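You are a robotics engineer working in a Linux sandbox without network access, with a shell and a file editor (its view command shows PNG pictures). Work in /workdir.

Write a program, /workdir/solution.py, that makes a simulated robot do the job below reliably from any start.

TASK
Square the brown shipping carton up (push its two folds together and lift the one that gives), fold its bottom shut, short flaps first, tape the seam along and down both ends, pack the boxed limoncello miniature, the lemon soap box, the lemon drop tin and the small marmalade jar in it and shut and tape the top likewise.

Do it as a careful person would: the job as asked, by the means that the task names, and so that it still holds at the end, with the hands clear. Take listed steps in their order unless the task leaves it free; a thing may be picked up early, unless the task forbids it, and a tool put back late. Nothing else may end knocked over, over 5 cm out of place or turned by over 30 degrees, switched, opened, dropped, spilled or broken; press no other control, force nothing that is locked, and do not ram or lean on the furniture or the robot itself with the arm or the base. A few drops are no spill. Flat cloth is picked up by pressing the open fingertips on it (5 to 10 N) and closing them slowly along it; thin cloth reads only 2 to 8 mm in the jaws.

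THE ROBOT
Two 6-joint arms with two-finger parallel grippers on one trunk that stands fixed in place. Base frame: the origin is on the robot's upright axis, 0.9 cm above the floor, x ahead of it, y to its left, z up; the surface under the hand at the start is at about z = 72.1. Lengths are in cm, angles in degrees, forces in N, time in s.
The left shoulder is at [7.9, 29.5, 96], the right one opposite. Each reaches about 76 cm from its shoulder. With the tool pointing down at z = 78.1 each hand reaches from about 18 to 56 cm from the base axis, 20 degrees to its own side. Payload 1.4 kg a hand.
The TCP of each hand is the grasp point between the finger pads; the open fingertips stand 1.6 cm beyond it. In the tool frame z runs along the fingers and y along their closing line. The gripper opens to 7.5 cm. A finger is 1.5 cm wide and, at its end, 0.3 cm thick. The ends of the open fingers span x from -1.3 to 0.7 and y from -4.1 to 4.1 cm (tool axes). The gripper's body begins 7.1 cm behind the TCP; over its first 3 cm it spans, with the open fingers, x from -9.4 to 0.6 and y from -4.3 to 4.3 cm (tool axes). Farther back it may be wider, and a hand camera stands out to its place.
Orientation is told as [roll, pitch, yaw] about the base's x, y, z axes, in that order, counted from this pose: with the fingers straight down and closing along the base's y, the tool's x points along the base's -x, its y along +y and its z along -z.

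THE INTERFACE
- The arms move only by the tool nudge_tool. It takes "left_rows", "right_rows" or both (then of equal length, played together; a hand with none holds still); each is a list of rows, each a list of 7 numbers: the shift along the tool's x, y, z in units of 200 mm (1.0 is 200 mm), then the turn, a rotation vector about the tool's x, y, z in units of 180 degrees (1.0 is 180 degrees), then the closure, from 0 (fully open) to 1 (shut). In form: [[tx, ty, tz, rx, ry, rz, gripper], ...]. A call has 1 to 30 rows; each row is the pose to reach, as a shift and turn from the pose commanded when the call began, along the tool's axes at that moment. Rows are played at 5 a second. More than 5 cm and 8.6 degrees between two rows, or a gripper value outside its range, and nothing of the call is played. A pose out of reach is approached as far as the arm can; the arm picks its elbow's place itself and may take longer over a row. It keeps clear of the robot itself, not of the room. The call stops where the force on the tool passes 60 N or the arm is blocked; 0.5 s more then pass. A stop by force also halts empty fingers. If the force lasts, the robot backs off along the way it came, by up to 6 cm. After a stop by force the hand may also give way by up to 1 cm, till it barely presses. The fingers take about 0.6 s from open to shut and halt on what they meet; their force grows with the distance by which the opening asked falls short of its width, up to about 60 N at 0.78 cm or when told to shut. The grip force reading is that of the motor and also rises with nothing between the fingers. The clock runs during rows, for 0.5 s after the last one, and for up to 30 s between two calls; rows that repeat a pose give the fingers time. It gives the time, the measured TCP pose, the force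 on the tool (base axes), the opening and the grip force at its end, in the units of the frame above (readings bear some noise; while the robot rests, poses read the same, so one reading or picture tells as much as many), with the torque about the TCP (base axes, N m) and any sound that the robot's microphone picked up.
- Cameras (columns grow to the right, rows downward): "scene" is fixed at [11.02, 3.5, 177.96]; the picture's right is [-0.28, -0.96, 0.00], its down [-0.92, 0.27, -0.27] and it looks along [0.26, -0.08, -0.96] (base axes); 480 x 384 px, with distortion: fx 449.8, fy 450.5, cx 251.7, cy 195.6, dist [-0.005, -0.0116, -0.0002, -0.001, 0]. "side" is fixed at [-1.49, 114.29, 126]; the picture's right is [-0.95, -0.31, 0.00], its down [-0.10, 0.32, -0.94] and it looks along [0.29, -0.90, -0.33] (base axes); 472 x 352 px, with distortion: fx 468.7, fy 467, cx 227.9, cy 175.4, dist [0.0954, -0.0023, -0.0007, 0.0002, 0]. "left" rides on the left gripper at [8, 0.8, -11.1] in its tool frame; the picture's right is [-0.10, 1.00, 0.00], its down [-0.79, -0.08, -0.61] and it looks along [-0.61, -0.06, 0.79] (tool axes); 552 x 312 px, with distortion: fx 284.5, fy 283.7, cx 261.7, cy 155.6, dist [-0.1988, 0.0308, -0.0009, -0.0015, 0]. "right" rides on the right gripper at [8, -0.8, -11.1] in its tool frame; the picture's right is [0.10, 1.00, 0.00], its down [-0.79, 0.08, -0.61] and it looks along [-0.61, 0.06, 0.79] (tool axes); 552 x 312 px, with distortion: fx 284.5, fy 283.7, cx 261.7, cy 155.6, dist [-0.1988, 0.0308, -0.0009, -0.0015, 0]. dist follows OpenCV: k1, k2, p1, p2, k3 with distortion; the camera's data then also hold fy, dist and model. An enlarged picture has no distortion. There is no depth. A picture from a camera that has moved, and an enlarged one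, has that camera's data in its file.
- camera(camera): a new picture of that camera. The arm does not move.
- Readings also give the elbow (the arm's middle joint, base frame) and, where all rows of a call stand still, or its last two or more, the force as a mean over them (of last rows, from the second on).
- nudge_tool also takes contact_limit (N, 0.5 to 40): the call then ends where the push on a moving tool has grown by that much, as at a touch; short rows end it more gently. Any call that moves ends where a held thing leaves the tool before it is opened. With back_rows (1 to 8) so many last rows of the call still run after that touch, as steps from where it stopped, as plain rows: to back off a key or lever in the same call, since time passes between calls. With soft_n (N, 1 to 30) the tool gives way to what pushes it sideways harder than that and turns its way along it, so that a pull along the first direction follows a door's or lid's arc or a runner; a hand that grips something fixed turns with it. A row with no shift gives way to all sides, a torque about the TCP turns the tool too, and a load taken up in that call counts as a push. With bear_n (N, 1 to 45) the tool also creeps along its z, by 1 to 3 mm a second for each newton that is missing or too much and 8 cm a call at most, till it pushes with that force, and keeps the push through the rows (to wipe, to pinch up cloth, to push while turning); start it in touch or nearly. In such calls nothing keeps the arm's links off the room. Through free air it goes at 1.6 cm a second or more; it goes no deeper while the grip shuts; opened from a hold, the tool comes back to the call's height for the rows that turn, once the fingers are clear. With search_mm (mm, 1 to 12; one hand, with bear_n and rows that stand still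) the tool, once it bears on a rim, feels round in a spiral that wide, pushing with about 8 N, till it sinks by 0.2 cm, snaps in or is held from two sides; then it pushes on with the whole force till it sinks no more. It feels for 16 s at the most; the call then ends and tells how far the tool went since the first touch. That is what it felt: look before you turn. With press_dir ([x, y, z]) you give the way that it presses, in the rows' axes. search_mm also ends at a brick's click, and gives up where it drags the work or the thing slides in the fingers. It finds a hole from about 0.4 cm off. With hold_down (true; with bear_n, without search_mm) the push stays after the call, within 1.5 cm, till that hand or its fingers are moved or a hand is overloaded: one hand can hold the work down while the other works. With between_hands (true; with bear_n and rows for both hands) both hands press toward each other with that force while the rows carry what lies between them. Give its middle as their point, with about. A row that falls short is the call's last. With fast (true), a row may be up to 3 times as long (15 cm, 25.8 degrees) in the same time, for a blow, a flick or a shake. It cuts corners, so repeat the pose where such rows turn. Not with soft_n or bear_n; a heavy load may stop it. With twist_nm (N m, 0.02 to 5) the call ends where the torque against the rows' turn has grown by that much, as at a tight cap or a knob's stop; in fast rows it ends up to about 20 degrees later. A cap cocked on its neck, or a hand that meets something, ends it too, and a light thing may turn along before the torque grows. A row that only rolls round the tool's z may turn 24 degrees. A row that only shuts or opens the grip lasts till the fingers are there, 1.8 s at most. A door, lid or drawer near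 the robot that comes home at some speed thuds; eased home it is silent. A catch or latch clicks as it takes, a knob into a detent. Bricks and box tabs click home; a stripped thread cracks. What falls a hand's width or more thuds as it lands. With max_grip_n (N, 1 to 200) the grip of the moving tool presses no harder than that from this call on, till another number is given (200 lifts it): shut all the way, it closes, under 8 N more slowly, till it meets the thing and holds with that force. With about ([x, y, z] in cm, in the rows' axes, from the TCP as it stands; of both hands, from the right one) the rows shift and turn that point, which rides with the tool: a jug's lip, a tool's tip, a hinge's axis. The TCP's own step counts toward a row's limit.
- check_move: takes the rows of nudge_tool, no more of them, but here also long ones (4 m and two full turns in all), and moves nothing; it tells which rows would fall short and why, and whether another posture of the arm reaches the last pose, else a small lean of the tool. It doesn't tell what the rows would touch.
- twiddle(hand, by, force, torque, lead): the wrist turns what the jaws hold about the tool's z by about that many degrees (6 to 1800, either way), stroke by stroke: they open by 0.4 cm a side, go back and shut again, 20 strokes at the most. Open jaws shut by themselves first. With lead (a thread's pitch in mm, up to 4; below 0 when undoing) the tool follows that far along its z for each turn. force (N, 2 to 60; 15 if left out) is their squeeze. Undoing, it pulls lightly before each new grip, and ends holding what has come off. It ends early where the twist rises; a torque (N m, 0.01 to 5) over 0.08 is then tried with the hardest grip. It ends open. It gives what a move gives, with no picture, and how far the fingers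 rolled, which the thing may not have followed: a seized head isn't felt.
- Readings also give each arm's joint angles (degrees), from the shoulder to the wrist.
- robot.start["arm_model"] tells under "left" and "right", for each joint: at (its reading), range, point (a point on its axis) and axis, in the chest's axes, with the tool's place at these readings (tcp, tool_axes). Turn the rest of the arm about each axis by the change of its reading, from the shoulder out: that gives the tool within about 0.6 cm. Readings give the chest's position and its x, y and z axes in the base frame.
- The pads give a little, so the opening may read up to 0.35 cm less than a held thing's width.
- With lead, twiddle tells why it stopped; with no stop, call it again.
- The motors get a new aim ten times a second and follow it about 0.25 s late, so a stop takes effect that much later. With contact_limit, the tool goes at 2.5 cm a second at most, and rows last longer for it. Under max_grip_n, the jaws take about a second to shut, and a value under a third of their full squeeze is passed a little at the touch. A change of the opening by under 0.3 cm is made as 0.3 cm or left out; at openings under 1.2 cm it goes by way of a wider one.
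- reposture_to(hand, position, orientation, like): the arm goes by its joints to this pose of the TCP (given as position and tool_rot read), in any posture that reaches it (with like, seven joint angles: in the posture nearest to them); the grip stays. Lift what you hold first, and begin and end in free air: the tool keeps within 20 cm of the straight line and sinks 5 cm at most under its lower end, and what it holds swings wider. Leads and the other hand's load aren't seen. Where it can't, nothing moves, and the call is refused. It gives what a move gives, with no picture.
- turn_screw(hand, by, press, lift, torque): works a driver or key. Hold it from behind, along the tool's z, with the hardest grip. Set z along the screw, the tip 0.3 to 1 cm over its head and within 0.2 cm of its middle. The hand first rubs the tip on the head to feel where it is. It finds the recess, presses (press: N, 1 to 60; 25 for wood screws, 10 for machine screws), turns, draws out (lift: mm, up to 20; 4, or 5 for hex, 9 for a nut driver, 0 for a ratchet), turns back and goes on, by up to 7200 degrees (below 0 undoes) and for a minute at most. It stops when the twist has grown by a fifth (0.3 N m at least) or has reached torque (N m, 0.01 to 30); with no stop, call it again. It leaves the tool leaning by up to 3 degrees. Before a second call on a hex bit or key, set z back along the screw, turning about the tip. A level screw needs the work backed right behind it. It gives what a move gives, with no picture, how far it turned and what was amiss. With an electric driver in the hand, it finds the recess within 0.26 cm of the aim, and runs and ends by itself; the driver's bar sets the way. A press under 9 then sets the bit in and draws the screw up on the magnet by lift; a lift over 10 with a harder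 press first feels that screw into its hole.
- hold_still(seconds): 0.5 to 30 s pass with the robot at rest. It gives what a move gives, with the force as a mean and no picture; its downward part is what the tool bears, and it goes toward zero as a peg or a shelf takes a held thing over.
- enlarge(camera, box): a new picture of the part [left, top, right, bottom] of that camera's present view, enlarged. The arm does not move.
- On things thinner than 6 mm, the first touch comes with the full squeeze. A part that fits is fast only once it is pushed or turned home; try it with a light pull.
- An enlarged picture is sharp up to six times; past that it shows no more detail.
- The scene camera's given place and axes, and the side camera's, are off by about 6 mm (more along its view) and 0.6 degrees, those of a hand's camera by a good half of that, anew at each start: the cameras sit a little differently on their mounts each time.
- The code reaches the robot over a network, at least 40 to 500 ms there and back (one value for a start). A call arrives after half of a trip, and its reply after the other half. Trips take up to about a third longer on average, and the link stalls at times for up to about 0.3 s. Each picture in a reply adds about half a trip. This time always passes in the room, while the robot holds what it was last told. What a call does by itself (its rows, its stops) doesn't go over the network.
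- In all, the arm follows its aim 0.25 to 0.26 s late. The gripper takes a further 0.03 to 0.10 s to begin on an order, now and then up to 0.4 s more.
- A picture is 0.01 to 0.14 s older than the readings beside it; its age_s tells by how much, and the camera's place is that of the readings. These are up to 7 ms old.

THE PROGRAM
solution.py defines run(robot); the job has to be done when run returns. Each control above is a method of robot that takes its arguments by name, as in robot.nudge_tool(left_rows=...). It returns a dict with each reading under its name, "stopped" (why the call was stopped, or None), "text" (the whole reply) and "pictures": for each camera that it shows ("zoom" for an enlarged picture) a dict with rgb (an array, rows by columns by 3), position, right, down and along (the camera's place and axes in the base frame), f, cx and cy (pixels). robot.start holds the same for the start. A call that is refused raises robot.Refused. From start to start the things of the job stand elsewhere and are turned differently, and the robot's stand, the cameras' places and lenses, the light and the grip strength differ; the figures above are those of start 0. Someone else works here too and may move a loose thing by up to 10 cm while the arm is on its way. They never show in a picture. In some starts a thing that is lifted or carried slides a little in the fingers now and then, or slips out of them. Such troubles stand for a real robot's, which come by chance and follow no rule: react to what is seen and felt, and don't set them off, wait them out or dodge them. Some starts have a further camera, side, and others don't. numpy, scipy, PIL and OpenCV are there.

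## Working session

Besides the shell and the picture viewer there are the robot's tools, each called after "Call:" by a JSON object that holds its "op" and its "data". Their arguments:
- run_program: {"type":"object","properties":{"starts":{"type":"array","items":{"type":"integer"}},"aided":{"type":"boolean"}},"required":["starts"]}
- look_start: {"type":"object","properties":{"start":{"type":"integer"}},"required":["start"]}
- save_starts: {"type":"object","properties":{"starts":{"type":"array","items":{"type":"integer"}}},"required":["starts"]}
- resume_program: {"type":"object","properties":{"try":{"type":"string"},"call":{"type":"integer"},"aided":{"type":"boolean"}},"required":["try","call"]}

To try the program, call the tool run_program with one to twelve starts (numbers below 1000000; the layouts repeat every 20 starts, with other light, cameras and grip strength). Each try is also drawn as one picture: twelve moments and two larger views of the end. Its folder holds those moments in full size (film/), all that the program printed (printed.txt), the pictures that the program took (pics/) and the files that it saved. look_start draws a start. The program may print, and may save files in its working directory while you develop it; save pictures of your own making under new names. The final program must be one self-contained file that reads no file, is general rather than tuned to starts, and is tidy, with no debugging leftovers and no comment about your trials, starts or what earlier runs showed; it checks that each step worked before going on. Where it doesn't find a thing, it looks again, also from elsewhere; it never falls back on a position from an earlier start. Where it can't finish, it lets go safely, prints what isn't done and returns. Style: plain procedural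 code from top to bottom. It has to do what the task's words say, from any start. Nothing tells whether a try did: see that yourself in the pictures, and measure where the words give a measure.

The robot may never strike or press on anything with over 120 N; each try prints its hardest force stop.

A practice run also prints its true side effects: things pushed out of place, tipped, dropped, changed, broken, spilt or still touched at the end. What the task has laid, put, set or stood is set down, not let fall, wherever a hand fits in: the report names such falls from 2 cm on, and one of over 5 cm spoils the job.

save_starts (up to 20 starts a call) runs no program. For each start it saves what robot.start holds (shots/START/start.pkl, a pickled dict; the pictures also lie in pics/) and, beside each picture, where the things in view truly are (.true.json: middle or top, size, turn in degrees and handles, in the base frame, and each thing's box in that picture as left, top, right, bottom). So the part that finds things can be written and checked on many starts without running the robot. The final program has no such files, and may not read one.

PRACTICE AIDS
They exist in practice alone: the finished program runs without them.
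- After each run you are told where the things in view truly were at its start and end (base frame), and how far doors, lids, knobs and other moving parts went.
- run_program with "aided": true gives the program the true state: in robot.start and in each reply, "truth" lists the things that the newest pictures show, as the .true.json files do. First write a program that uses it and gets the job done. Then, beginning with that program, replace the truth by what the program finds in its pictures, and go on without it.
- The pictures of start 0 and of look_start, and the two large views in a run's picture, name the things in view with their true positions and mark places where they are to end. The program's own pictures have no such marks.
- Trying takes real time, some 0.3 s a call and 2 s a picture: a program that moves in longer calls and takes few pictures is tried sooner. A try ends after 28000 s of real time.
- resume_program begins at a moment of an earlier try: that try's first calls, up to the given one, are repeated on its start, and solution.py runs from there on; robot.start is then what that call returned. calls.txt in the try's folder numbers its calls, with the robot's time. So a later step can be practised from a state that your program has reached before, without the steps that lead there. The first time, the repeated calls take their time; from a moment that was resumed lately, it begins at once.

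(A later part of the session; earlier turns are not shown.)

View /workdir/view/a.png

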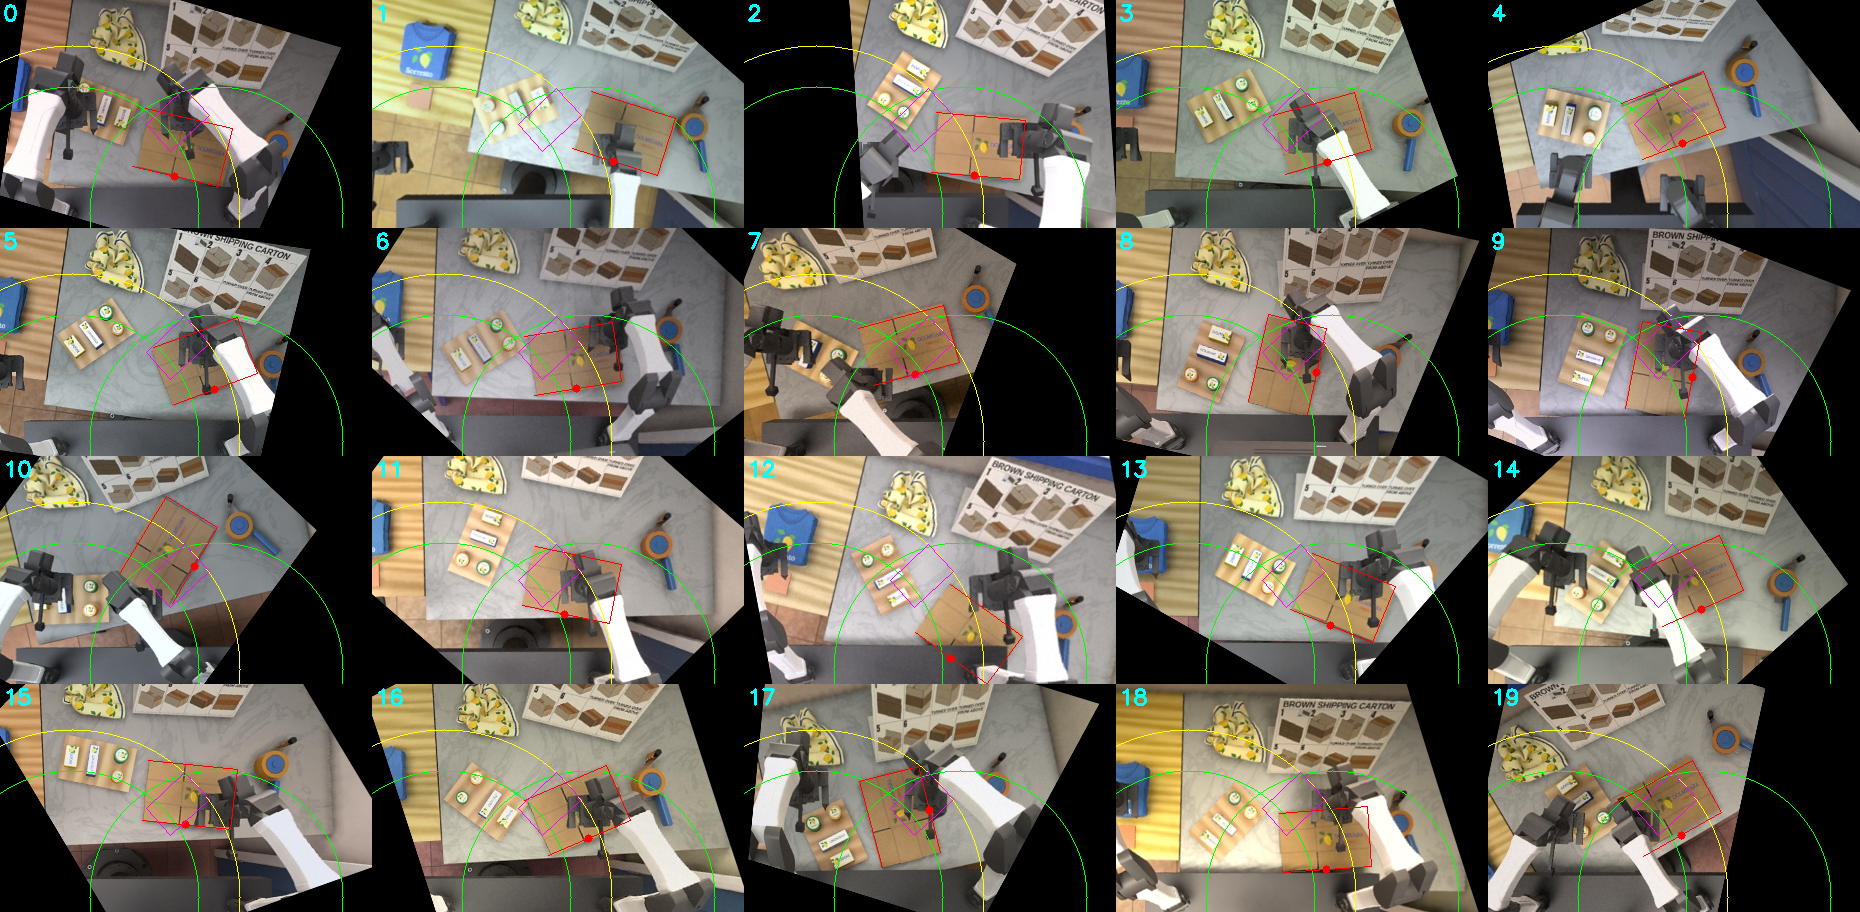

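```bash
cd /workdir && wc -l src/*.py && cat src/base.py
```

```text
  328 src/base.py
   26 src/close.py
  171 src/dev.py
  131 src/find.py
  249 src/handle.py
  159 src/plan.py
  197 src/see.py
  112 src/square.py
  125 src/tape.py
 1498 total
import math

import cv2
import numpy as np
from scipy import ndimage, optimize
from scipy.spatial.transform import Rotation

HANDS = ('left', 'right')
SIDE = {'left': 1.0, 'right': -1.0}
UP = np.array([0.0, 0.0, 1.0])
FINGERS_DOWN = np.diag([-1.0, 1.0, -1.0])
FULL_GAP = 7.5
S = {}


class Failed(Exception):
    """A step could not be done."""


# ---------------------------------------------------------------- poses

def vec(*a):
    return np.array(a, float)


def unit(v):
    v = np.asarray(v, float)
    return v / (np.linalg.norm(v) + 1e-12)


def rot(axis, degrees):
    return cv2.Rodrigues(unit(axis) * math.radians(degrees))[0]


def rotvec(R):
    return np.degrees(Rotation.from_matrix(R).as_rotvec())


def from_rotvec(v):
    return cv2.Rodrigues(np.radians(np.asarray(v, float)))[0]


def pose(p=(0, 0, 0), R=np.eye(3)):
    """A 4 x 4 pose, or a stack of them."""
    T = np.zeros(np.broadcast_shapes(np.shape(p)[:-1], np.shape(R)[:-2]) + (4, 4))
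    T[..., :3, :3], T[..., :3, 3], T[..., 3, 3] = R, p, 1
    return T


def inv(T):
    return pose(-T[:3, :3].T @ T[:3, 3], T[:3, :3].T)


def at(T, p):
    return np.asarray(p, float) @ T[:3, :3].T + T[:3, 3]


def shifted(T, d):
    return pose(T[:3, 3] + d, T[:3, :3])


def turned(T, point, axis, degrees):
    R = rot(axis, degrees)
    return pose(point + R @ (T[:3, 3] - point), R @ T[:3, :3])


def axes(z, x):
    """Rotation whose z is given and whose x is as near as possible to the given one."""
    z = unit(z)
    x = unit(np.asarray(x, float) - z * np.dot(x, z))
    return np.column_stack([x, np.cross(z, x), z])


def down(yaw=0.0):
    return rot(UP, yaw) @ FINGERS_DOWN


def heading(v):
    return math.degrees(math.atan2(v[1], v[0]))


def toward(degrees):
    return vec(math.cos(math.radians(degrees)), math.sin(math.radians(degrees)), 0)


def wrap(a, period=360.0):
    return (a + period / 2) % period - period / 2


def between(A, B, t):
    return pose(A[:3, 3] * (1 - t) + B[:3, 3] * t, A[:3, :3] @ from_rotvec(t * rotvec(A[:3, :3].T @ B[:3, :3])))


def apart(A, B):
    return np.linalg.norm(A[:3, 3] - B[:3, 3]), np.linalg.norm(rotvec(A[:3, :3].T @ B[:3, :3]))


# ---------------------------------------------------------------- the arms

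JOINT_RANGE = np.array([[-148, 173], [-88, 118], [2, 175], [-88, 88], [2, 178], [-118, 118]], float)
UPPER_ARM, FOREARM, ELBOW_OFFSET, WRIST_LINK = 26.4, 25.22, 13.76, 7.4
JOINT_STIFFNESS = vec(80, 80, 80, 10, 10, 10)
MOST_LAG = vec(4, 4, 4, 12, 12, 8)
TIP = vec(0.5, 0, 1.6)
SAG = vec(0, 2.5, 0.3, 4.5, 3, 0)
WRIST_IN_TOOL = vec(-4.4, 0, -16.63)


def solve_arm(hand, T):
    """Joint angles, the least room to a joint's end (degrees) and points of the arm, for one tool pose or many."""
    side = SIDE[hand]
    foot = vec(6, 30 * side, 96)
    x, y, z = T[..., :3, 0], T[..., :3, 1], T[..., :3, 2]
    wrist = T[..., :3, 3] + T[..., :3, :3] @ WRIST_IN_TOOL
    azimuth = np.arctan2(wrist[..., 1] - foot[1], wrist[..., 0] - foot[0])
    out = np.stack([np.cos(azimuth), np.sin(azimuth), 0 * azimuth], -1)
    across = np.stack([-out[..., 1], out[..., 0], out[..., 2]], -1)

    def way(angle):
        return out * np.sin(angle)[..., None] + UP * np.cos(angle)[..., None]

    lean = np.arcsin(np.clip((z * across).sum(-1), -1, 1))
    pitch = np.arctan2((z * out).sum(-1), z[..., 2]) % (2 * math.pi)
    shoulder = foot + 2 * out
    bend = wrist - WRIST_LINK * way(pitch)
    r, h = ((bend - shoulder) * out).sum(-1), bend[..., 2] - foot[2]
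    span = np.hypot(r, h)
    knee = np.arccos(np.clip((span ** 2 - UPPER_ARM ** 2 - FOREARM ** 2) / (2 * UPPER_ARM * FOREARM), -1, 1))
    lift = np.arctan2(r, h) - np.arctan2(FOREARM * np.sin(knee), UPPER_ARM + FOREARM * np.cos(knee))
    back = way(pitch + math.pi / 2)
    roll = np.arctan2((back * y).sum(-1), (back * x).sum(-1))
    knee = knee + math.radians(ELBOW_OFFSET)
    q = np.degrees(np.stack([-side * azimuth, lift, knee, pitch - lift - knee, math.pi / 2 + side * lean, side * roll], -1))
    ends = JOINT_RANGE + np.abs(S['offsets'][hand])[:, None] * (1, -1)
    room = np.minimum(np.minimum(q - ends[:, 0], ends[:, 1] - q).min(-1), 6 * (UPPER_ARM + FOREARM - span))
    elbow = shoulder + UPPER_ARM * way(lift)
    crook = elbow + 6 * way(lift + knee - math.pi / 2) + 3 * way(lift + knee)
    return q, room, np.stack([shoulder, elbow, crook, bend, bend - 5.5 * back, wrist - 6 * back, wrist], -2)


ARM_CHAIN = np.array([(1 - t) * np.eye(7)[a] + t * np.eye(7)[b] for a, b, ts in (
    (0, 1, (0.4, 0.6, 0.8, 1)), (2, 3, (0, 0.2, 0.4, 0.6, 0.8, 1)), (4, 5, (0.3, 1)), (5, 6, (1,))) for t in ts])
ARM_RADII = vec(3.8, 3.8, 4, 4.8, 4.2, 3.6, 3.4, 3.4, 3.6, 4.2, 3, 3.7, 3.5)
PLATE = (pose((4, 0, 82.2)), vec(12, 42, 3.3))


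FINGER = np.array([(0.45, 1.4, 0.2), (0.3, 0, 0.3), (-1, 0, 0.3), (-1.8, -0.9, 0.4), (0.1, -1.8, 0.55), (-2.6, -1.8, 0.55), (-0.1, -2.8, 0.7),
                   (-3.6, -2.8, 0.7), (-0.3, -3.8, 0.9), (-2.3, -3.8, 0.9), (-4.6, -3.8, 0.9), (-6.3, -5, 1), (-0.5, -6, 1.2), (-3, -6, 1.2),
                   (-5.6, -6, 1.2), (-8.2, -6.2, 1.2)])
PALM = 2 * len(FINGER)


def hand_balls(hand, opening):
    """Balls (tool frame, with radius) that cover the hand: the fingers from their tips on, then from PALM on the rest."""
    balls = [(x, s * (opening / 2 + 0.8 * r), z, r) for x, z, r in FINGER for s in (1, -1)]
    balls += [(x, y, -7.8, 1.2) for x in (-0.5, -4.4, -8.3) for y in (-3.4, 0, 3.4)]
    balls += [(-4.4, 0, -10.5, 3.1), (-4.4, 0, -13.5, 3.1), (-8, 0, -9.8, 1.6)]
    balls += [(x, 0.8 * SIDE[hand], -12.4, r) for x, r in ((1, 0.9), (3.5, 0.9), (6, 0.9), (9, 2.0))]
    return np.array(balls)


def arm_balls(hand, T, opening, held=None):
    """Room to the joints' ends, and middles and radii of balls that cover hand, load and arm."""
    _, room, points = solve_arm(hand, T)
    local = hand_balls(hand, opening)
    if held is not None:
        local = np.vstack([local, held])
    middles = local[:, :3] @ np.swapaxes(T[..., :3, :3], -1, -2) + T[..., None, :3, 3]
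    return room, np.concatenate([middles, ARM_CHAIN @ points], -2), np.r_[local[:, 3], ARM_RADII]


def box_distance(points, box):
    d = np.abs((points - box[0][..., None, :3, 3]) @ box[0][..., :3, :3]) - box[1]
    return np.linalg.norm(np.maximum(d, 0), axis=-1) + np.minimum(d.max(-1), 0)


def tool_pose(hand, q):
    """The tool pose at these joint angles, for one set or many."""
    side = SIDE[hand]
    q = np.radians(q)[..., None]
    out = np.cos(q[..., 0, :]) * vec(1, 0, 0) - side * np.sin(q[..., 0, :]) * vec(0, 1, 0)
    across = np.cross(UP, out)
    upper, fore, link = [out * np.sin(a) + UP * np.cos(a) for a in (
        q[..., 1, :], q[..., 1:3, :].sum(-2) - math.radians(ELBOW_OFFSET), q[..., 1:4, :].sum(-2))]
    wrist = vec(6, 30 * side, 96) + 2 * out + UPPER_ARM * upper + FOREARM * fore + WRIST_LINK * link
    z = link * np.sin(q[..., 4, :]) - side * across * np.cos(q[..., 4, :])
    back = np.cross(across, link)
    x = back * np.cos(q[..., 5, :]) - side * np.cross(z, back) * np.sin(q[..., 5, :])
    R = np.stack([x, np.cross(z, x), z], -1)
    return pose(wrist - R @ WRIST_IN_TOOL, R)


def eased(hand, T, room=6.0):
    """The pose, with the fingers tilted away from the shoulder as far as it takes to reach it."""
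    out = unit((T[:3, 3] - vec(6, 30 * SIDE[hand], 0)) * vec(1, 1, 0))
    for tilt in range(0, 91, 2):
        other = turned(T, T[:3, 3], np.cross(out, UP), tilt)
        if solve_arm(hand, other)[1] >= room:
            return other
    return T


def jacobian(hand, q, point):
    """How far a point of the tool moves (m) for a radian of each joint."""
    T = tool_pose(hand, q[..., None, :] + np.eye(7, 6) * math.degrees(1e-3))
    places = T[..., :3, :3] @ point + T[..., :3, 3]
    return (places[..., :6, :] - places[..., 6:, :]) * 10


def corrected(hand, T, sense=1):
    """The true pose for one that the motors read; with sense -1, the reverse."""
    q = solve_arm(hand, T)[0]
    return tool_pose(hand, q + sense * (S['offsets'][hand] - SAG * jacobian(hand, q, vec(-3, 0, -10))[..., 2]))


def within_range(hand, q):
    return tool_pose(hand, np.clip(q, *(JOINT_RANGE + (np.abs(S['offsets'][hand]) + 2)[:, None] * (1, -1)).T))


def pressing(hand, T, *pushes):
    """The aim under which the soft arm, held at T, exerts these (force, point of the tool) pairs."""
    q, room, _ = solve_arm(hand, T)
    if room < 1:
        raise Failed('the %s hand cannot reach %s %s' % (hand, np.round(T[:3, 3]), np.round(q)))
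    torque = sum(jacobian(hand, q, point) @ push for push, point in pushes)
    return within_range(hand, q + np.degrees(torque / JOINT_STIFFNESS))


def note(reply):
    """Keeps the readings of a reply."""
    if 'left_position' in reply:
        S['reading'] = reply
    S['heard'] = S.get('heard', '') + str(reply.get('heard') or '')
    return reply


def read_pose(hand):
    r = S['reading']
    turn = Rotation.from_euler('xyz', r[hand + '_tool_rot'], degrees=True).as_matrix()
    return pose(r[hand + '_position'], turn @ FINGERS_DOWN)


def measured(hand):
    return corrected(hand, read_pose(hand))


def gap(hand):
    return S['reading'][hand + '_finger_gap']


def force(hand):
    return np.array(S['reading'][hand + '_force'], float)


def play(paths, gaps=None, **options):
    """Plays tool poses (base frame, five a second); gives the reason if the robot stopped early."""
    count = max(len(p) for p in paths.values())
    gaps = gaps or {}
    for hand, path in paths.items():
        for T in path:
            room, middles, radii = arm_balls(hand, T, S['gap'][hand])
            if room < 1 or (box_distance(middles, PLATE) - radii).min() < 1.8:
                raise Failed('the %s hand cannot reach %s %s room %.1f plate %.1f' % (hand, np.round(T[:3, 3]), np.round(solve_arm(hand, T)[0]), room, (box_distance(middles, PLATE) - radii).min()))
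    for first in range(0, count, 30):
        rows = {}
        for hand, path in paths.items():
            start = inv(S['sent'][hand])
            wanted = np.broadcast_to(gaps.get(hand, S['gap'][hand]), count)
            rows[hand + '_rows'] = []
            for i in range(first, min(first + 30, count)):
                T = path[min(i, len(path) - 1)]
                S['sent'][hand] = corrected(hand, T, -1)
                step = start @ S['sent'][hand]
                rows[hand + '_rows'].append([float(v) for v in (*step[:3, 3] / 20, *rotvec(step[:3, :3]) / 180,
                                                                np.clip(1 - wanted[i] / FULL_GAP, 0, 1))])
            S['aim'][hand], S['gap'][hand] = T, float(wanted[i])
        reply = note(S['robot'].nudge_tool(**rows, **options))
        if 'out of reach' in reply['text']:
            raise Failed('a hand fell short')
        if reply['stopped']:
            for hand in paths:
                S['aim'][hand], S['sent'][hand] = measured(hand), read_pose(hand)
            return reply['stopped']
    return None


def move(speed=15.0, turn_speed=40.0, gaps=None, wait=0, options=None, **goals):
    """Takes one hand or both together along straight lines through the given poses."""
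    goals = {hand: g if isinstance(g, list) else [g] for hand, g in goals.items()}
    paths = {hand: [] for hand in goals}
    last = {hand: S['aim'][hand] for hand in goals}
    for k in range(max(len(g) for g in goals.values())):
        ends = {hand: g[min(k, len(g) - 1)] for hand, g in goals.items()}
        lengths = [apart(last[hand], ends[hand]) for hand in goals]
        n = max(1, *(math.ceil(max(d * 5 / speed, a * 5 / turn_speed) - 1e-6) for d, a in lengths))
        for hand in goals:
            paths[hand] += [between(last[hand], ends[hand], (i + 1) / n) for i in range(n)]
        last = ends
    for hand in goals:
        paths[hand] += [last[hand]] * wait
    return play(paths, gaps, **(options or {}))


def follow(speed=6.0, **paths):
    """Goes through the poses one by one, each time aiming ahead by as much as the soft joints last fell short."""
    lag = {hand: np.zeros(6) for hand in paths}
    for step in zip(*paths.values()):
        move(speed, **{hand: within_range(hand, solve_arm(hand, T)[0] + lag[hand]) for hand, T in zip(paths, step)})
        for hand in paths:
            lag[hand] = np.clip(solve_arm(hand, S['aim'][hand])[0] - solve_arm(hand, measured(hand))[0], -MOST_LAG, MOST_LAG)


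def grip(wait=3, options=None, **gaps):
    return play({hand: [S['aim'][hand]] * wait for hand in gaps}, gaps, **(options or {}))


def begin(robot):
    S.clear()
    S['robot'] = robot
    note(robot.start)
    S['offsets'] = {hand: np.zeros(6) for hand in HANDS}
    S['mounts'] = {camera: np.eye(4) for camera in HANDS + ('scene',)}
    S['sent'] = {hand: read_pose(hand) for hand in HANDS}
    S['aim'] = {hand: measured(hand) for hand in HANDS}
    S['gap'] = {hand: FULL_GAP for hand in HANDS}
    S['held'] = {hand: None for hand in HANDS}
    S['things'] = {}
```

```bash
cd /workdir && cat src/plan.py src/handle.py
```

```text
# ---------------------------------------------------------------- the carton's shape

LENGTH, WIDTH, HEIGHT, BOARD, FLAP = 22.0, 15.0, 10.1, 0.35, 7.55
WALLS = ('front', 'right', 'back', 'left')
ENDS = {'bottom': -1, 'top': 1}


def panels(K, angle=90.0, folds=None):
    """Boxes (pose, half sizes) of walls and flaps. K is the carton's middle: x along the long walls, y to its top."""
    half = WIDTH / 2 * vec(math.cos(math.radians(angle)), 0, math.sin(math.radians(angle)))
    corners = [vec(x * LENGTH / 2, 0, 0) + s * half for x, s in ((-1, -1), (1, -1), (1, 1), (-1, 1))]
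    boxes = {}
    for i, wall in enumerate(WALLS):
        a, b = corners[i], corners[(i + 1) % 4]
        span, height = np.linalg.norm(b - a) / 2, HEIGHT / 2 - BOARD * (i % 2)
        W = K @ pose((a + b) / 2, axes(np.cross(b - a, (0, 1, 0)), b - a)) @ pose((0, 0, -BOARD / 2))
        boxes[wall] = (W, vec(span, height, BOARD / 2))
        for end, s in ENDS.items():
            hinge = W @ pose((0, s * height, 0), rot((s, 0, 0), (folds or {}).get((wall, end), 0.0)))
            boxes[wall, end] = (hinge @ pose((0, s * FLAP / 2, 0)), vec(span - BOARD, FLAP / 2, BOARD / 2))
    return boxes


# ---------------------------------------------------------------- keeping clear

def other(hand):
    return HANDS[hand == 'left']


def clearance(hand, T, opening=None, boxes=None, touching=False, partner=True, handled=()):
    """Room to the joints' ends and distance to all that is known, for a stack of tool poses; fingers may meet handled boxes."""
    room, middles, radii = arm_balls(hand, T, S['gap'][hand] if opening is None else opening, S['held'][hand])
    if boxes is None:
        boxes = [box for thing in S['things'].values() for box in thing]
    free = middles[..., 2] - S['table']
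    for box in boxes:
        free = np.minimum(free, box_distance(middles, box))
    if touching:
        free[..., :PALM] = (free[..., :PALM] - radii[:PALM]) * np.repeat(8 / (1.8 - FINGER[:, 1]), 2) + radii[:PALM]
        free[..., :2] = 9
    for box in handled:
        free[..., PALM:] = np.minimum(free[..., PALM:], box_distance(middles[..., PALM:, :], box) + 1)
    free = np.minimum(free, box_distance(middles, PLATE) - 1.5)
    for side in (1, -1):
        foot = box_distance(middles[..., :-len(ARM_RADII), :], (pose((6, 30 * side, 92)), vec(6, 6, 8)))
        free[..., :-len(ARM_RADII)] = np.minimum(free[..., :-len(ARM_RADII)], foot - 1.5)
    if partner is not False:
        mate = other(hand)
        _, theirs, sizes = arm_balls(mate, measured(mate) if partner is True else partner, S['gap'][mate], S['held'][mate])
        square = (middles ** 2).sum(-1)[..., None] + (theirs ** 2).sum(-1)[..., None, :] - 2 * middles @ np.swapaxes(theirs, -1, -2)
        free = np.minimum(free, (np.sqrt(np.maximum(square, 0)) - sizes).min(-1) - 3)
    return room, (free - radii).min(-1)


def joint_line(hand, a, b, step=3.5, turn_step=8.0):
    """Tool poses along a straight line between two sets of joint angles."""
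    T = tool_pose(hand, np.linspace(a, b, 13))
    shift = np.linalg.norm(np.diff(T[:, :3, 3], axis=0), axis=1).max()
    turn = np.linalg.norm(rotvec(T[1:, :3, :3] @ np.swapaxes(T[:-1, :3, :3], 1, 2)), axis=1).max()
    return tool_pose(hand, np.linspace(a, b, 2 + int(12 * max(shift / step, turn / turn_step)))[1:])


def route(hand, start, goal, margin=3.0):
    """Tool poses of a clear way between two poses, by up to two stations."""
    ends = np.array([start, goal])
    a, b = solve_arm(hand, ends)[0]
    end_room = clearance(hand, ends)[1] - 0.3

    def clear(p, q):
        T = joint_line(hand, p, q, 2.0, 5.0)
        away = np.linalg.norm(T[:, None, :3, 3] - ends[:, :3, 3], axis=-1)
        return (clearance(hand, T)[1] >= np.minimum(margin, (end_room + 0.2 * away).min(1))).all()

    def length(*way):
        return sum(np.linalg.norm((p - q) * vec(1, 1, 0.7, 0.4, 0.4, 0.25), axis=-1) for p, q in zip(way, way[1:]))

    way = [a, b]
    if not clear(a, b):
        dice = np.random.default_rng(0)
        stations = a + (b - a) * dice.random((900, 1)) + dice.normal(size=(900, 6)) * dice.uniform(4, 35, (900, 1))
        stations = np.clip(stations, JOINT_RANGE[:, 0] + vec(5, 5, 30, 5, 8, 5), JOINT_RANGE[:, 1] - 8)
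        T = tool_pose(hand, stations)
        stations = stations[(clearance(hand, T)[1] > margin) & (np.abs(solve_arm(hand, T)[0] - stations).max(1) < 1)]
        firsts, lasts = [], []
        for q in stations[np.argsort(length(a, stations, b))]:
            first, last = clear(a, q), clear(q, b)
            ways = [[a, q, b]] if first and last else [[a, q, p, b] for p in lasts[:5] if first] + [[a, p, q, b] for p in firsts[:5] if last]
            way = next((w for w in ways if len(w) == 3 or clear(w[1], w[2])), None)
            if way:
                break
            firsts, lasts = firsts + [q] * int(first), lasts + [q] * int(last)
        else:
            raise Failed('no clear way for the %s hand' % hand)
    return [T for p, q in zip(way, way[1:]) for T in joint_line(hand, p, q)]


def travel(hand, goal, opening=None):
    """Takes a hand through free air to a pose."""
    if solve_arm(hand, goal)[1] < 1:
        raise Failed('the %s hand cannot reach %s %s' % (hand, np.round(goal[:3, 3]), np.round(solve_arm(hand, goal)[0])))
    before = S['gap'][hand]
    S['gap'][hand] = max(before, opening or 0)
    if play({hand: route(hand, S['aim'][hand], goal) + [goal]}, {hand: before if opening is None else opening}):
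        raise Failed('the %s hand met something on its way' % hand)


def slanted(azimuths, leans, rolls):
    """All hand rotations with the fingers leaning so far from straight down toward these headings, and so rolled."""
    grid = np.stack(np.meshgrid(azimuths, -np.asarray(leans, float), rolls, indexing='ij'), -1).reshape(-1, 3)
    return Rotation.from_euler('ZYZ', grid, degrees=True).as_matrix() @ FINGERS_DOWN


def placed(points, R, spot=TIP):
    """Tool poses that put a spot of the hand at these points; for a stack of rotations, one row of poses for each."""
    R = R[:, None] if R.ndim == 3 else R
    return pose(np.asarray(points, float) - R @ np.asarray(spot, float), R)


def merits(hand, paths, bonus=0.0, enough=2.5, **settings):
    """How well each of these paths (paths x poses x 4 x 4) keeps clear of things and of the joints' ends."""
    room = solve_arm(hand, paths)[1].min(1)
    able = room > 3
    free = np.full(len(paths), -99.0)
    if able.any():
        free[able] = clearance(hand, paths[able], **settings)[1].min(1)
    least = np.minimum(free, room / 6)
    return np.minimum(least, enough) + 3 * np.minimum(least - 0.5, 0) + 0.05 * np.minimum(free, 6) + 0.01 * np.minimum(room, 30) + bonus


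def choose(hand, paths, bonus=0.0, enough=2.5, **settings):
    """Which of these paths is the best, and its merit."""
    merit = merits(hand, paths, bonus, enough, **settings)
    k = np.argmax(merit)
    dbg_choice(hand, paths[k], settings)  #dev
    return k, merit[k]


def hands_apart(left, right, opening):
    """The least distance between the two arms, for stacks of poses; the fingers may come nearer."""
    (_, a, radii), (_, b, _) = arm_balls('left', left, opening), arm_balls('right', right, opening)
    square = (a ** 2).sum(-1)[..., None] + (b ** 2).sum(-1)[..., None, :] - 2 * a @ np.swapaxes(b, -1, -2)
    radii = radii - 0.8 * (np.arange(len(radii)) < PALM)
    return (np.sqrt(np.maximum(square, 0)) - radii - radii[:, None]).min((-1, -2))


def choose_pair(paths, bonus, enough=1.5, **settings):
    """The best two paths to be played together, one of each hand's."""
    best = {}
    for hand in HANDS:
        merit = merits(hand, paths[hand], bonus[hand], enough, partner=False, **settings)
        order = np.argsort(-merit)[:max(1, np.sum(merit > merit.max() - 4))]
        order = order[np.unique(np.geomspace(1, len(order), 70).astype(int) - 1)]
        best[hand] = paths[hand][order], merit[order]
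    free = np.array([hands_apart(path, best['right'][0], settings['opening']).min(1) for path in best['left'][0]])
    total = best['left'][1][:, None] + best['right'][1] + np.minimum(free, 5) + 3 * np.minimum(free - 3.5, 0)
    pair = {hand: best[hand][0][k] for hand, k in zip(HANDS, np.unravel_index(total.argmax(), total.shape))}
    for h in HANDS: dbg_choice(h, pair[h], dict(settings, partner=False))  #dev
    if S.get('verbose'): print('   apart %.1f' % hands_apart(pair['left'], pair['right'], settings['opening']).min())  #dev
    return pair
# ---------------------------------------------------------------- turning the carton and folding its flaps

SHORT, LONG = ('left', 'right'), ('front', 'back')
HOLD = 28


def resting(K, angle=90.0, folds=None):
    """The pose, raised or lowered till the carton stands on the bench."""
    lowest = min(at(T, CUBE * half)[:, 2].min() for T, half in panels(K, angle, S['folds'] if folds is None else folds).values())
    return shifted(K, (S['table'] - lowest) * UP)


def fit_carton(K, views, spread, angle_spread, flaps, flap_spread):
    """How well the carton fits the views when it stands near this pose, and its state (pose, angle, folds) then."""
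    def state(v):
        folds = {**S['folds'], **dict(zip(flaps, v[4:]))}
        return resting(shifted(turned(K, K[:3, 3], UP, v[2]), (*v[:2], 0)), v[3], folds), v[3], folds

    found, share, _ = fit_edges(lambda v: (list(panels(*state(v)).values()), [view['pose'] for view in views]),
                                [0, 0, 0, S['angle']] + [S['folds'].get(flap, 0) for flap in flaps],
                                [spread, spread, 4 * spread, angle_spread] + [flap_spread] * len(flaps), views, (45, 20, 8, 3, 2))
    return share, state(found)


def see_carton(poses=None, spread=1.5, angle_spread=2.0, flaps=(), flap_spread=15.0):
    """Finds the carton again, first where it should be and then farther off, with its squareness and these flaps' angles."""
    poses, dice, best = poses or [S['carton']], np.random.default_rng(0), (0, None)
    views = [look('scene', poses[0][:3, 3], 26)]
    for wide in np.linspace(0, 1, 25) ** 0.5:
        for K in poses:
            K = shifted(turned(K, K[:3, 3], UP, 35 * wide * dice.normal()), 7 * wide * dice.normal(size=3))
            best = max(best, fit_carton(K, views, spread + 2 * wide, angle_spread + 8 * wide, flaps, flap_spread), key=lambda fit: fit[0])
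        if best[0] > 0.6:
            break
    if best[0] < 0.4:
        raise Failed('the carton is not to be seen')
    note_carton(*best[1])
    if S.get('verbose'):
        print('   seen', fm(S['carton'][:3, 3]), 'az %.0f' % heading(S['carton'][:3, 0]), fm([S['angle']] + [S['folds'][f] for f in flaps]), 'share %.2f wide %.1f' % (best[0], wide))
    return S['carton']


def carton_is_at(K):
    """Whether the scene camera shows the carton in about this pose."""
    view = look('scene', K[:3, 3], 26)
    share = fit_edges(lambda v: (list(panels(K @ small_move(v), v[6], S['folds']).values()), [view['pose']]),
                      [0] * 6 + [90], (0.7, 0.7, 0.7, 2.5, 2.5, 2.5, 3), [view], (16, 6, 3, 2))[1]
    print('%.2f' % share, end=' ')
    return share > 0.45


def surroundings(states, handled=()):
    """Settings for the clearance of a path along which the carton goes through these states (pose, angle, folds)."""
    shapes = [panels(*state) for state in states]
    moving = {name: (np.array([shape[name][0] for shape in shapes]), half) for name, (_, half) in shapes[0].items()}
    still = [box for name, thing in S['things'].items() if name != 'carton' for box in thing]
    return {'boxes': still + [box for name, box in moving.items() if name not in handled], 'handled': [moving[name] for name in handled]}


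def flap_grips(flap):
    """Tool poses, in the carton's frame, that take a flap by its faces, and the way out from it."""
    F, half = panels(np.eye(4), S['angle'], S['folds'])[flap]
    out = vec(0, ENDS[flap[1]], 0)
    return [(F @ placed(out * (FLAP / 2 - 2.8) + (along * (half[0] - 2.5), 0, 0), rot(UP, slant) @ axes(-out, (side, 0, 0))), F[:3, :3] @ out,
             -abs(along) - abs(slant) / 60) for along in np.linspace(-1, 1, 7) for slant in range(-60, 61, 10) for side in (1, -1)]


def plan_carry(K, goal, grips, opening):
    """The best way to take the carton from one pose to another: merit, hand, its path, and the first and last step with shut jaws."""
    tipping = K[2, :3] @ goal[2, :3] < 0.9
    way = [shifted(resting(between(K, goal, k / 9), S['angle']), tipping * (3 < k < 9) * UP) for k in range(10)]
    scene = surroundings([(T, S['angle'], S['folds']) for T in [K] + way + [goal]])
    way, (G, out, liking) = np.array(way), (np.array(part) for part in zip(*grips))
    loose = [(a, b) for a in range(4 if abs(K[2, 1]) < 0.5 else 1) for b in (8, 9)] if tipping else [(0, 9)]
    paths = []
    for first, last in loose:
        exact = way @ G[:, None]
        R = exact[:, np.clip(np.arange(10), first, last), :3, :3]
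        held = pose(exact[..., :3, 3] - exact[..., :3, 2] + R[..., 2], R)[:, [0, *range(10), 9]]
        held[:, 0, :3, 3] += 5 * out @ K[:3, :3].T
        held[:, -1, :3, 3] += 4.5 * out @ goal[:3, :3].T
        paths.append(held)
    paths, bonus = np.concatenate(paths), np.concatenate([liking - 0.2 * first - 0.4 * (9 - last) for first, last in loose])
    picks = {hand: choose(hand, paths, bonus, 2, opening=opening, partner=False, **scene) for hand in HANDS}
    hand = max(HANDS, key=lambda h: picks[h][1])
    k, merit = picks[hand]
    return merit, hand, list(paths[k]), *loose[k // len(G)]


def carry_carton(goals, flaps):
    """A hand takes the carton by one of these flaps and sets it down in one of these poses; tells whether it stands so."""
    K, opening = S['carton'], 6.5
    grips = [g for flap in flaps for g in flap_grips(flap)]
    plans = [(*plan_carry(K, resting(goal, S['angle']), grips, opening), resting(goal, S['angle'])) for goal in goals]
    merit, hand, path, first, last, goal = max(plans, key=lambda plan: plan[0])
    print('   carry', hand, '%.1f' % merit, first, last)  #dev
    park(other(hand))
    travel(hand, path[0], opening)
    move(speed=6, **{hand: path[1:first + 2]})
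    grip(wait=5, **{hand: 0})
    for T in path[first + 2:last + 2]:
        move(speed=10, turn_speed=25, **{hand: T})
    grip(**{hand: opening})
    move(speed=8, **{hand: path[-2:]})
    note_carton(goal, S['angle'])
    park(hand)
    see_carton(poses=[goal, resting(pose(goal[:3, 3], K[:3, :3]))], angle_spread=4)
    return S['carton'][2, :3] @ goal[2, :3] > 0.9


def gripping(turns, push):
    """Those of the hand rotations in which the pads, and not the smooth edge of the fingers, meet what is pushed this way."""
    return turns[np.abs(turns[:, :, 0] @ push + 0.17) < 0.25]


def lay_carton(goal):
    """Fingertips clasp the end walls off their middle and lift; the carton swings with the left hand and is lowered on to its side."""
    K, goal = S['carton'], resting(goal)
    upper, axis = np.sign(goal[2, 2]), K[:3, 0]
    edge, grasp = vec(0, HEIGHT / 2 + FLAP, -upper * WIDTH / 2), vec(0, -1, upper * 4.8)
    stages = np.array([(0, 0, 0, 3), (0, 0, 0, 0), (0.2, 0.2, 0.8, 0), (0.5, 0.8, 1.5, 0), (0.7, 1, 2, 0), (0.85, 1, 1, 0), (1, 1, -0.3, 0), (1, 1, 0, 3)])
    way = [placed((1 - slide) * at(K, edge) + slide * at(goal, edge) + rise * UP, between(K, goal, turn)[:3, :3], edge) for turn, slide, rise, _ in stages]
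    turns = slanted(range(0, 360, 10), range(20, 90, 7), range(0, 360, 12))
    rolls = np.array([rot(UP, np.sign(rotvec(goal[:3, :3] @ K[:3, :3].T) @ axis) * 110 * turn) for turn in stages[:, 0]])
    turns = {'left': turns[turns[:, :, 2] @ axis > 0.91][:, None] @ rolls, 'right': gripping(turns, -axis)[:, None]}
    points = {hand: np.array([at(T, grasp - (SIDE[hand] * (LENGTH / 2 + off), 0, 0)) for T, off in zip(way, stages[:, 3])]) for hand in HANDS}
    paths = choose_pair({hand: pose(points[hand] - turns[hand] @ TIP, turns[hand]) for hand in HANDS},
                        {hand: 4 * SIDE[hand] * turns[hand][:, 0, :, 2] @ axis for hand in HANDS},
                        opening=0.1, touching=True, **surroundings([(T, S['angle'], S['folds']) for T in way]))
    for hand in HANDS:
        travel(hand, paths[hand][0], 0.1)
    clasp = {hand: [pressing(hand, T, (7 * SIDE[hand] * axis, TIP)) for T in paths[hand]] for hand in HANDS}
    move(speed=4, wait=2, **{hand: [paths[hand][1], clasp[hand][1]] for hand in HANDS})
    for k in range(2, 7): move(speed=5, turn_speed=20, **{hand: clasp[hand][k] for hand in HANDS}); look(); true_carton(str(k))  #dev
    move(speed=5, **{hand: list(paths[hand][-2:]) for hand in HANDS})
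    note_carton(goal, S['angle'])
    park(*HANDS)
    see_carton(poses=[goal, resting(pose(goal[:3, 3], K[:3, :3]))])
    return S['carton'][2, :3] @ goal[2, :3] > 0.9


def flap_point(flap, angle, along, radius, off=0.3):
    """A point just off the outer face of a flap that stands at this angle."""
    return at(panels(S['carton'], S['angle'], {flap: angle})[flap][0], (along, ENDS[flap[1]] * (radius - FLAP / 2), -BOARD / 2 - off))


def best_hand(paths, bonus=0.0, enough=2.0, hands=HANDS, **settings):
    """The hand that can best follow one of these paths, and that path's number; the other hand is parked."""
    picks = {hand: choose(hand, np.array(paths), bonus, enough, partner=False, **settings) for hand in hands}
    hand = max(hands, key=lambda h: picks[h][1])
    park(other(hand))
    return hand, picks[hand][0]


def with_flap(flap, angle):
    return S['carton'], S['angle'], {**S['folds'], flap: angle}


def bend(flap, angle):
    """A hand takes a flap by its faces and turns it about its crease."""
    K, opening, now = S['carton'], 3.5, S['folds'].get(flap, 0.0)
    rest = resting_angle(angle)
    angles = [now, *np.linspace(now, angle, 5), rest, rest]
    turns = [panels(*with_flap(flap, a))[flap][0] @ inv(panels(*with_flap(flap, now))[flap][0]) @ K for a in angles]
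    grips = flap_grips(flap)
    paths = [[T @ shifted(G, 4.5 * out * (k in (0, 7))) for k, T in enumerate(turns)] for G, out, _ in grips]
    hand, k = best_hand(paths, np.array([g[2] for g in grips]) / 3, opening=opening, **surroundings([with_flap(flap, a) for a in angles]))
    path = paths[k]
    travel(hand, path[0], opening)
    move(speed=6, **{hand: path[1]})
    grip(wait=5, **{hand: 0})
    move(speed=6, turn_speed=25, wait=2, **{hand: path[2:6]}); print('   bent', fl())
    move(speed=6, turn_speed=25, **{hand: path[6]})
    grip(**{hand: opening})
    move(speed=8, **{hand: path[7]})
    note_carton(*with_flap(flap, rest))


def resting_angle(angle):
    """How far a flap stays bent after it has been bent so far."""
    return 0.6 * angle - 5


def fold_pair(walls, end, angle, stiffness):
    """The closed fingers of both hands push two opposite flaps in together, so that the carton stays where it is."""
    order = sorted(walls, key=lambda wall: -panels(S['carton'])[wall][0][1, 3])
    flaps = {hand: (wall, end) for hand, wall in zip(HANDS, order)}
    now = min(S['folds'].get(flap, 0.0) for flap in flaps.values())
    angles = [now - 22, *np.linspace(now, angle, 6)]
    scene = surroundings([(S['carton'], S['angle'], {**S['folds'], **{flap: max(a, now) for flap in flaps.values()}}) for a in angles], flaps.values())
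    turns = slanted(range(0, 360, 15), (8, 16, 24, 32, 40, 48, 56, 64), range(0, 360, 20))

    def point(hand, a):
        return flap_point(flaps[hand], a, 0, np.interp(a, (angle - 35, angle), (5.8, 4.8)))

    paths = {hand: placed([point(hand, a) for a in angles], turns) for hand in HANDS}
    paths = choose_pair(paths, {hand: -2 * turns[:, 2, 2] for hand in HANDS}, opening=0.1, touching=True, **scene)
    for hand in HANDS:
        travel(hand, paths[hand][0], 0.1)
    follow(**{hand: placed([point(hand, a) for a in np.linspace(now - 10, angle, 12)], paths[hand][0, :3, :3]) for hand in HANDS})
    shot(seam_point(end, 0, 3), 16); true_carton('folded')  #dev
    back = np.linspace(angle, resting_angle(angle) - 20, 8)
    move(speed=8, **{hand: list(placed([point(hand, a) for a in back], paths[hand][0, :3, :3])) for hand in HANDS})
    note_carton(S['carton'], S['angle'], {**S['folds'], **{flap: resting_angle(angle) for flap in flaps.values()}})
    park(*HANDS)


def crease(flap, angle):
    """The open jaws go down over a bent flap and its wall and press the two together."""
    now, radius = S['folds'][flap], 4.6
    angles = [now - 25, now, 100, 125]
    inward = panels(S['carton'], S['angle'])[flap[0]][0][:3, 2]
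    paths, spots, bonus = [], [], []
    for side in (1, -1):
        for along in (-4.5, -3, -1.5, 0, 1.5, 3, 4.5):
            for tilt in range(-30, 31, 5):
                for lean in (-8, 0, 8):
                    R = axes(-UP, np.cross(UP, side * inward)) @ rot((1, 0, 0), lean) @ rot((0, 1, 0), tilt)
                    spots.append((side, along))
                    paths.append(placed([flap_point(flap, a, along, radius) for a in angles], R, TIP + (0, side * 3.9, 0)))
                    bonus.append(-abs(tilt) / 30 - abs(lean) / 10)
    hand, k = best_hand(paths, np.array(bonus), opening=FULL_GAP, touching=True, **surroundings([with_flap(flap, max(a, now)) for a in angles], [flap]))
    path, (side, along) = list(paths[k]), spots[k]
    travel(hand, path[0], FULL_GAP)
    move(speed=4, **{hand: [pressing(hand, T, (-5 * (a > now) * UP, TIP)) for T, a in zip(path[1:], angles[1:])]})
    opening = radius * math.sin(math.radians(angle)) + BOARD
    T = placed(flap_point(flap, angle, along, radius, 0), path[0][:3, :3], TIP + (0, side * opening / 2, 0))
    move(speed=3, gaps={hand: opening}, wait=4, **{hand: pressing(hand, T, (-4 * UP, TIP))}); print('pinched %.2f of %.2f' % (gap(hand), opening), fl(), end='; ')
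    move(speed=3, gaps={hand: FULL_GAP}, **{hand: path[-1]})
    move(speed=8, **{hand: shifted(path[-1], 10 * UP)})
    print('free', fl())  #dev
    note_carton(*with_flap(flap, resting_angle(angle)))


def seam_point(end, along, rise=0.0):
    return at(S['carton'], (along, ENDS[end] * (HEIGHT / 2 + BOARD / 2 + rise), 0))


def hold_shut(end, along):
    """The open fingers of the left hand, one on either side of the seam, press both long flaps down."""
    K, flaps = S['carton'], [(wall, end) for wall in LONG]
    turns = np.array([rot(K[:3, 2], lean) @ axes(-UP, side * K[:3, 0]) for side in (1, -1) for lean in range(-50, 51, 5)])
    paths = placed([seam_point(end, along, 9), seam_point(end, along)], turns)
    shut = (K, S['angle'], {**S['folds'], **{flap: 90 for flap in flaps}})
    above, T = paths[choose('left', paths, bonus=3 * turns[:, 2, 2], opening=FULL_GAP, touching=True, **surroundings([(K, S['angle'], S['folds']), shut], flaps))[0]]
    travel('left', above, FULL_GAP)
    move(speed=4, wait=2, left=[shifted(T, 5 * UP), pressing('left', shifted(T, 2 * UP), (-7 * UP, TIP)), pressing('left', T, (-HOLD * UP, TIP))])
    note_carton(*shut)
    return T
```

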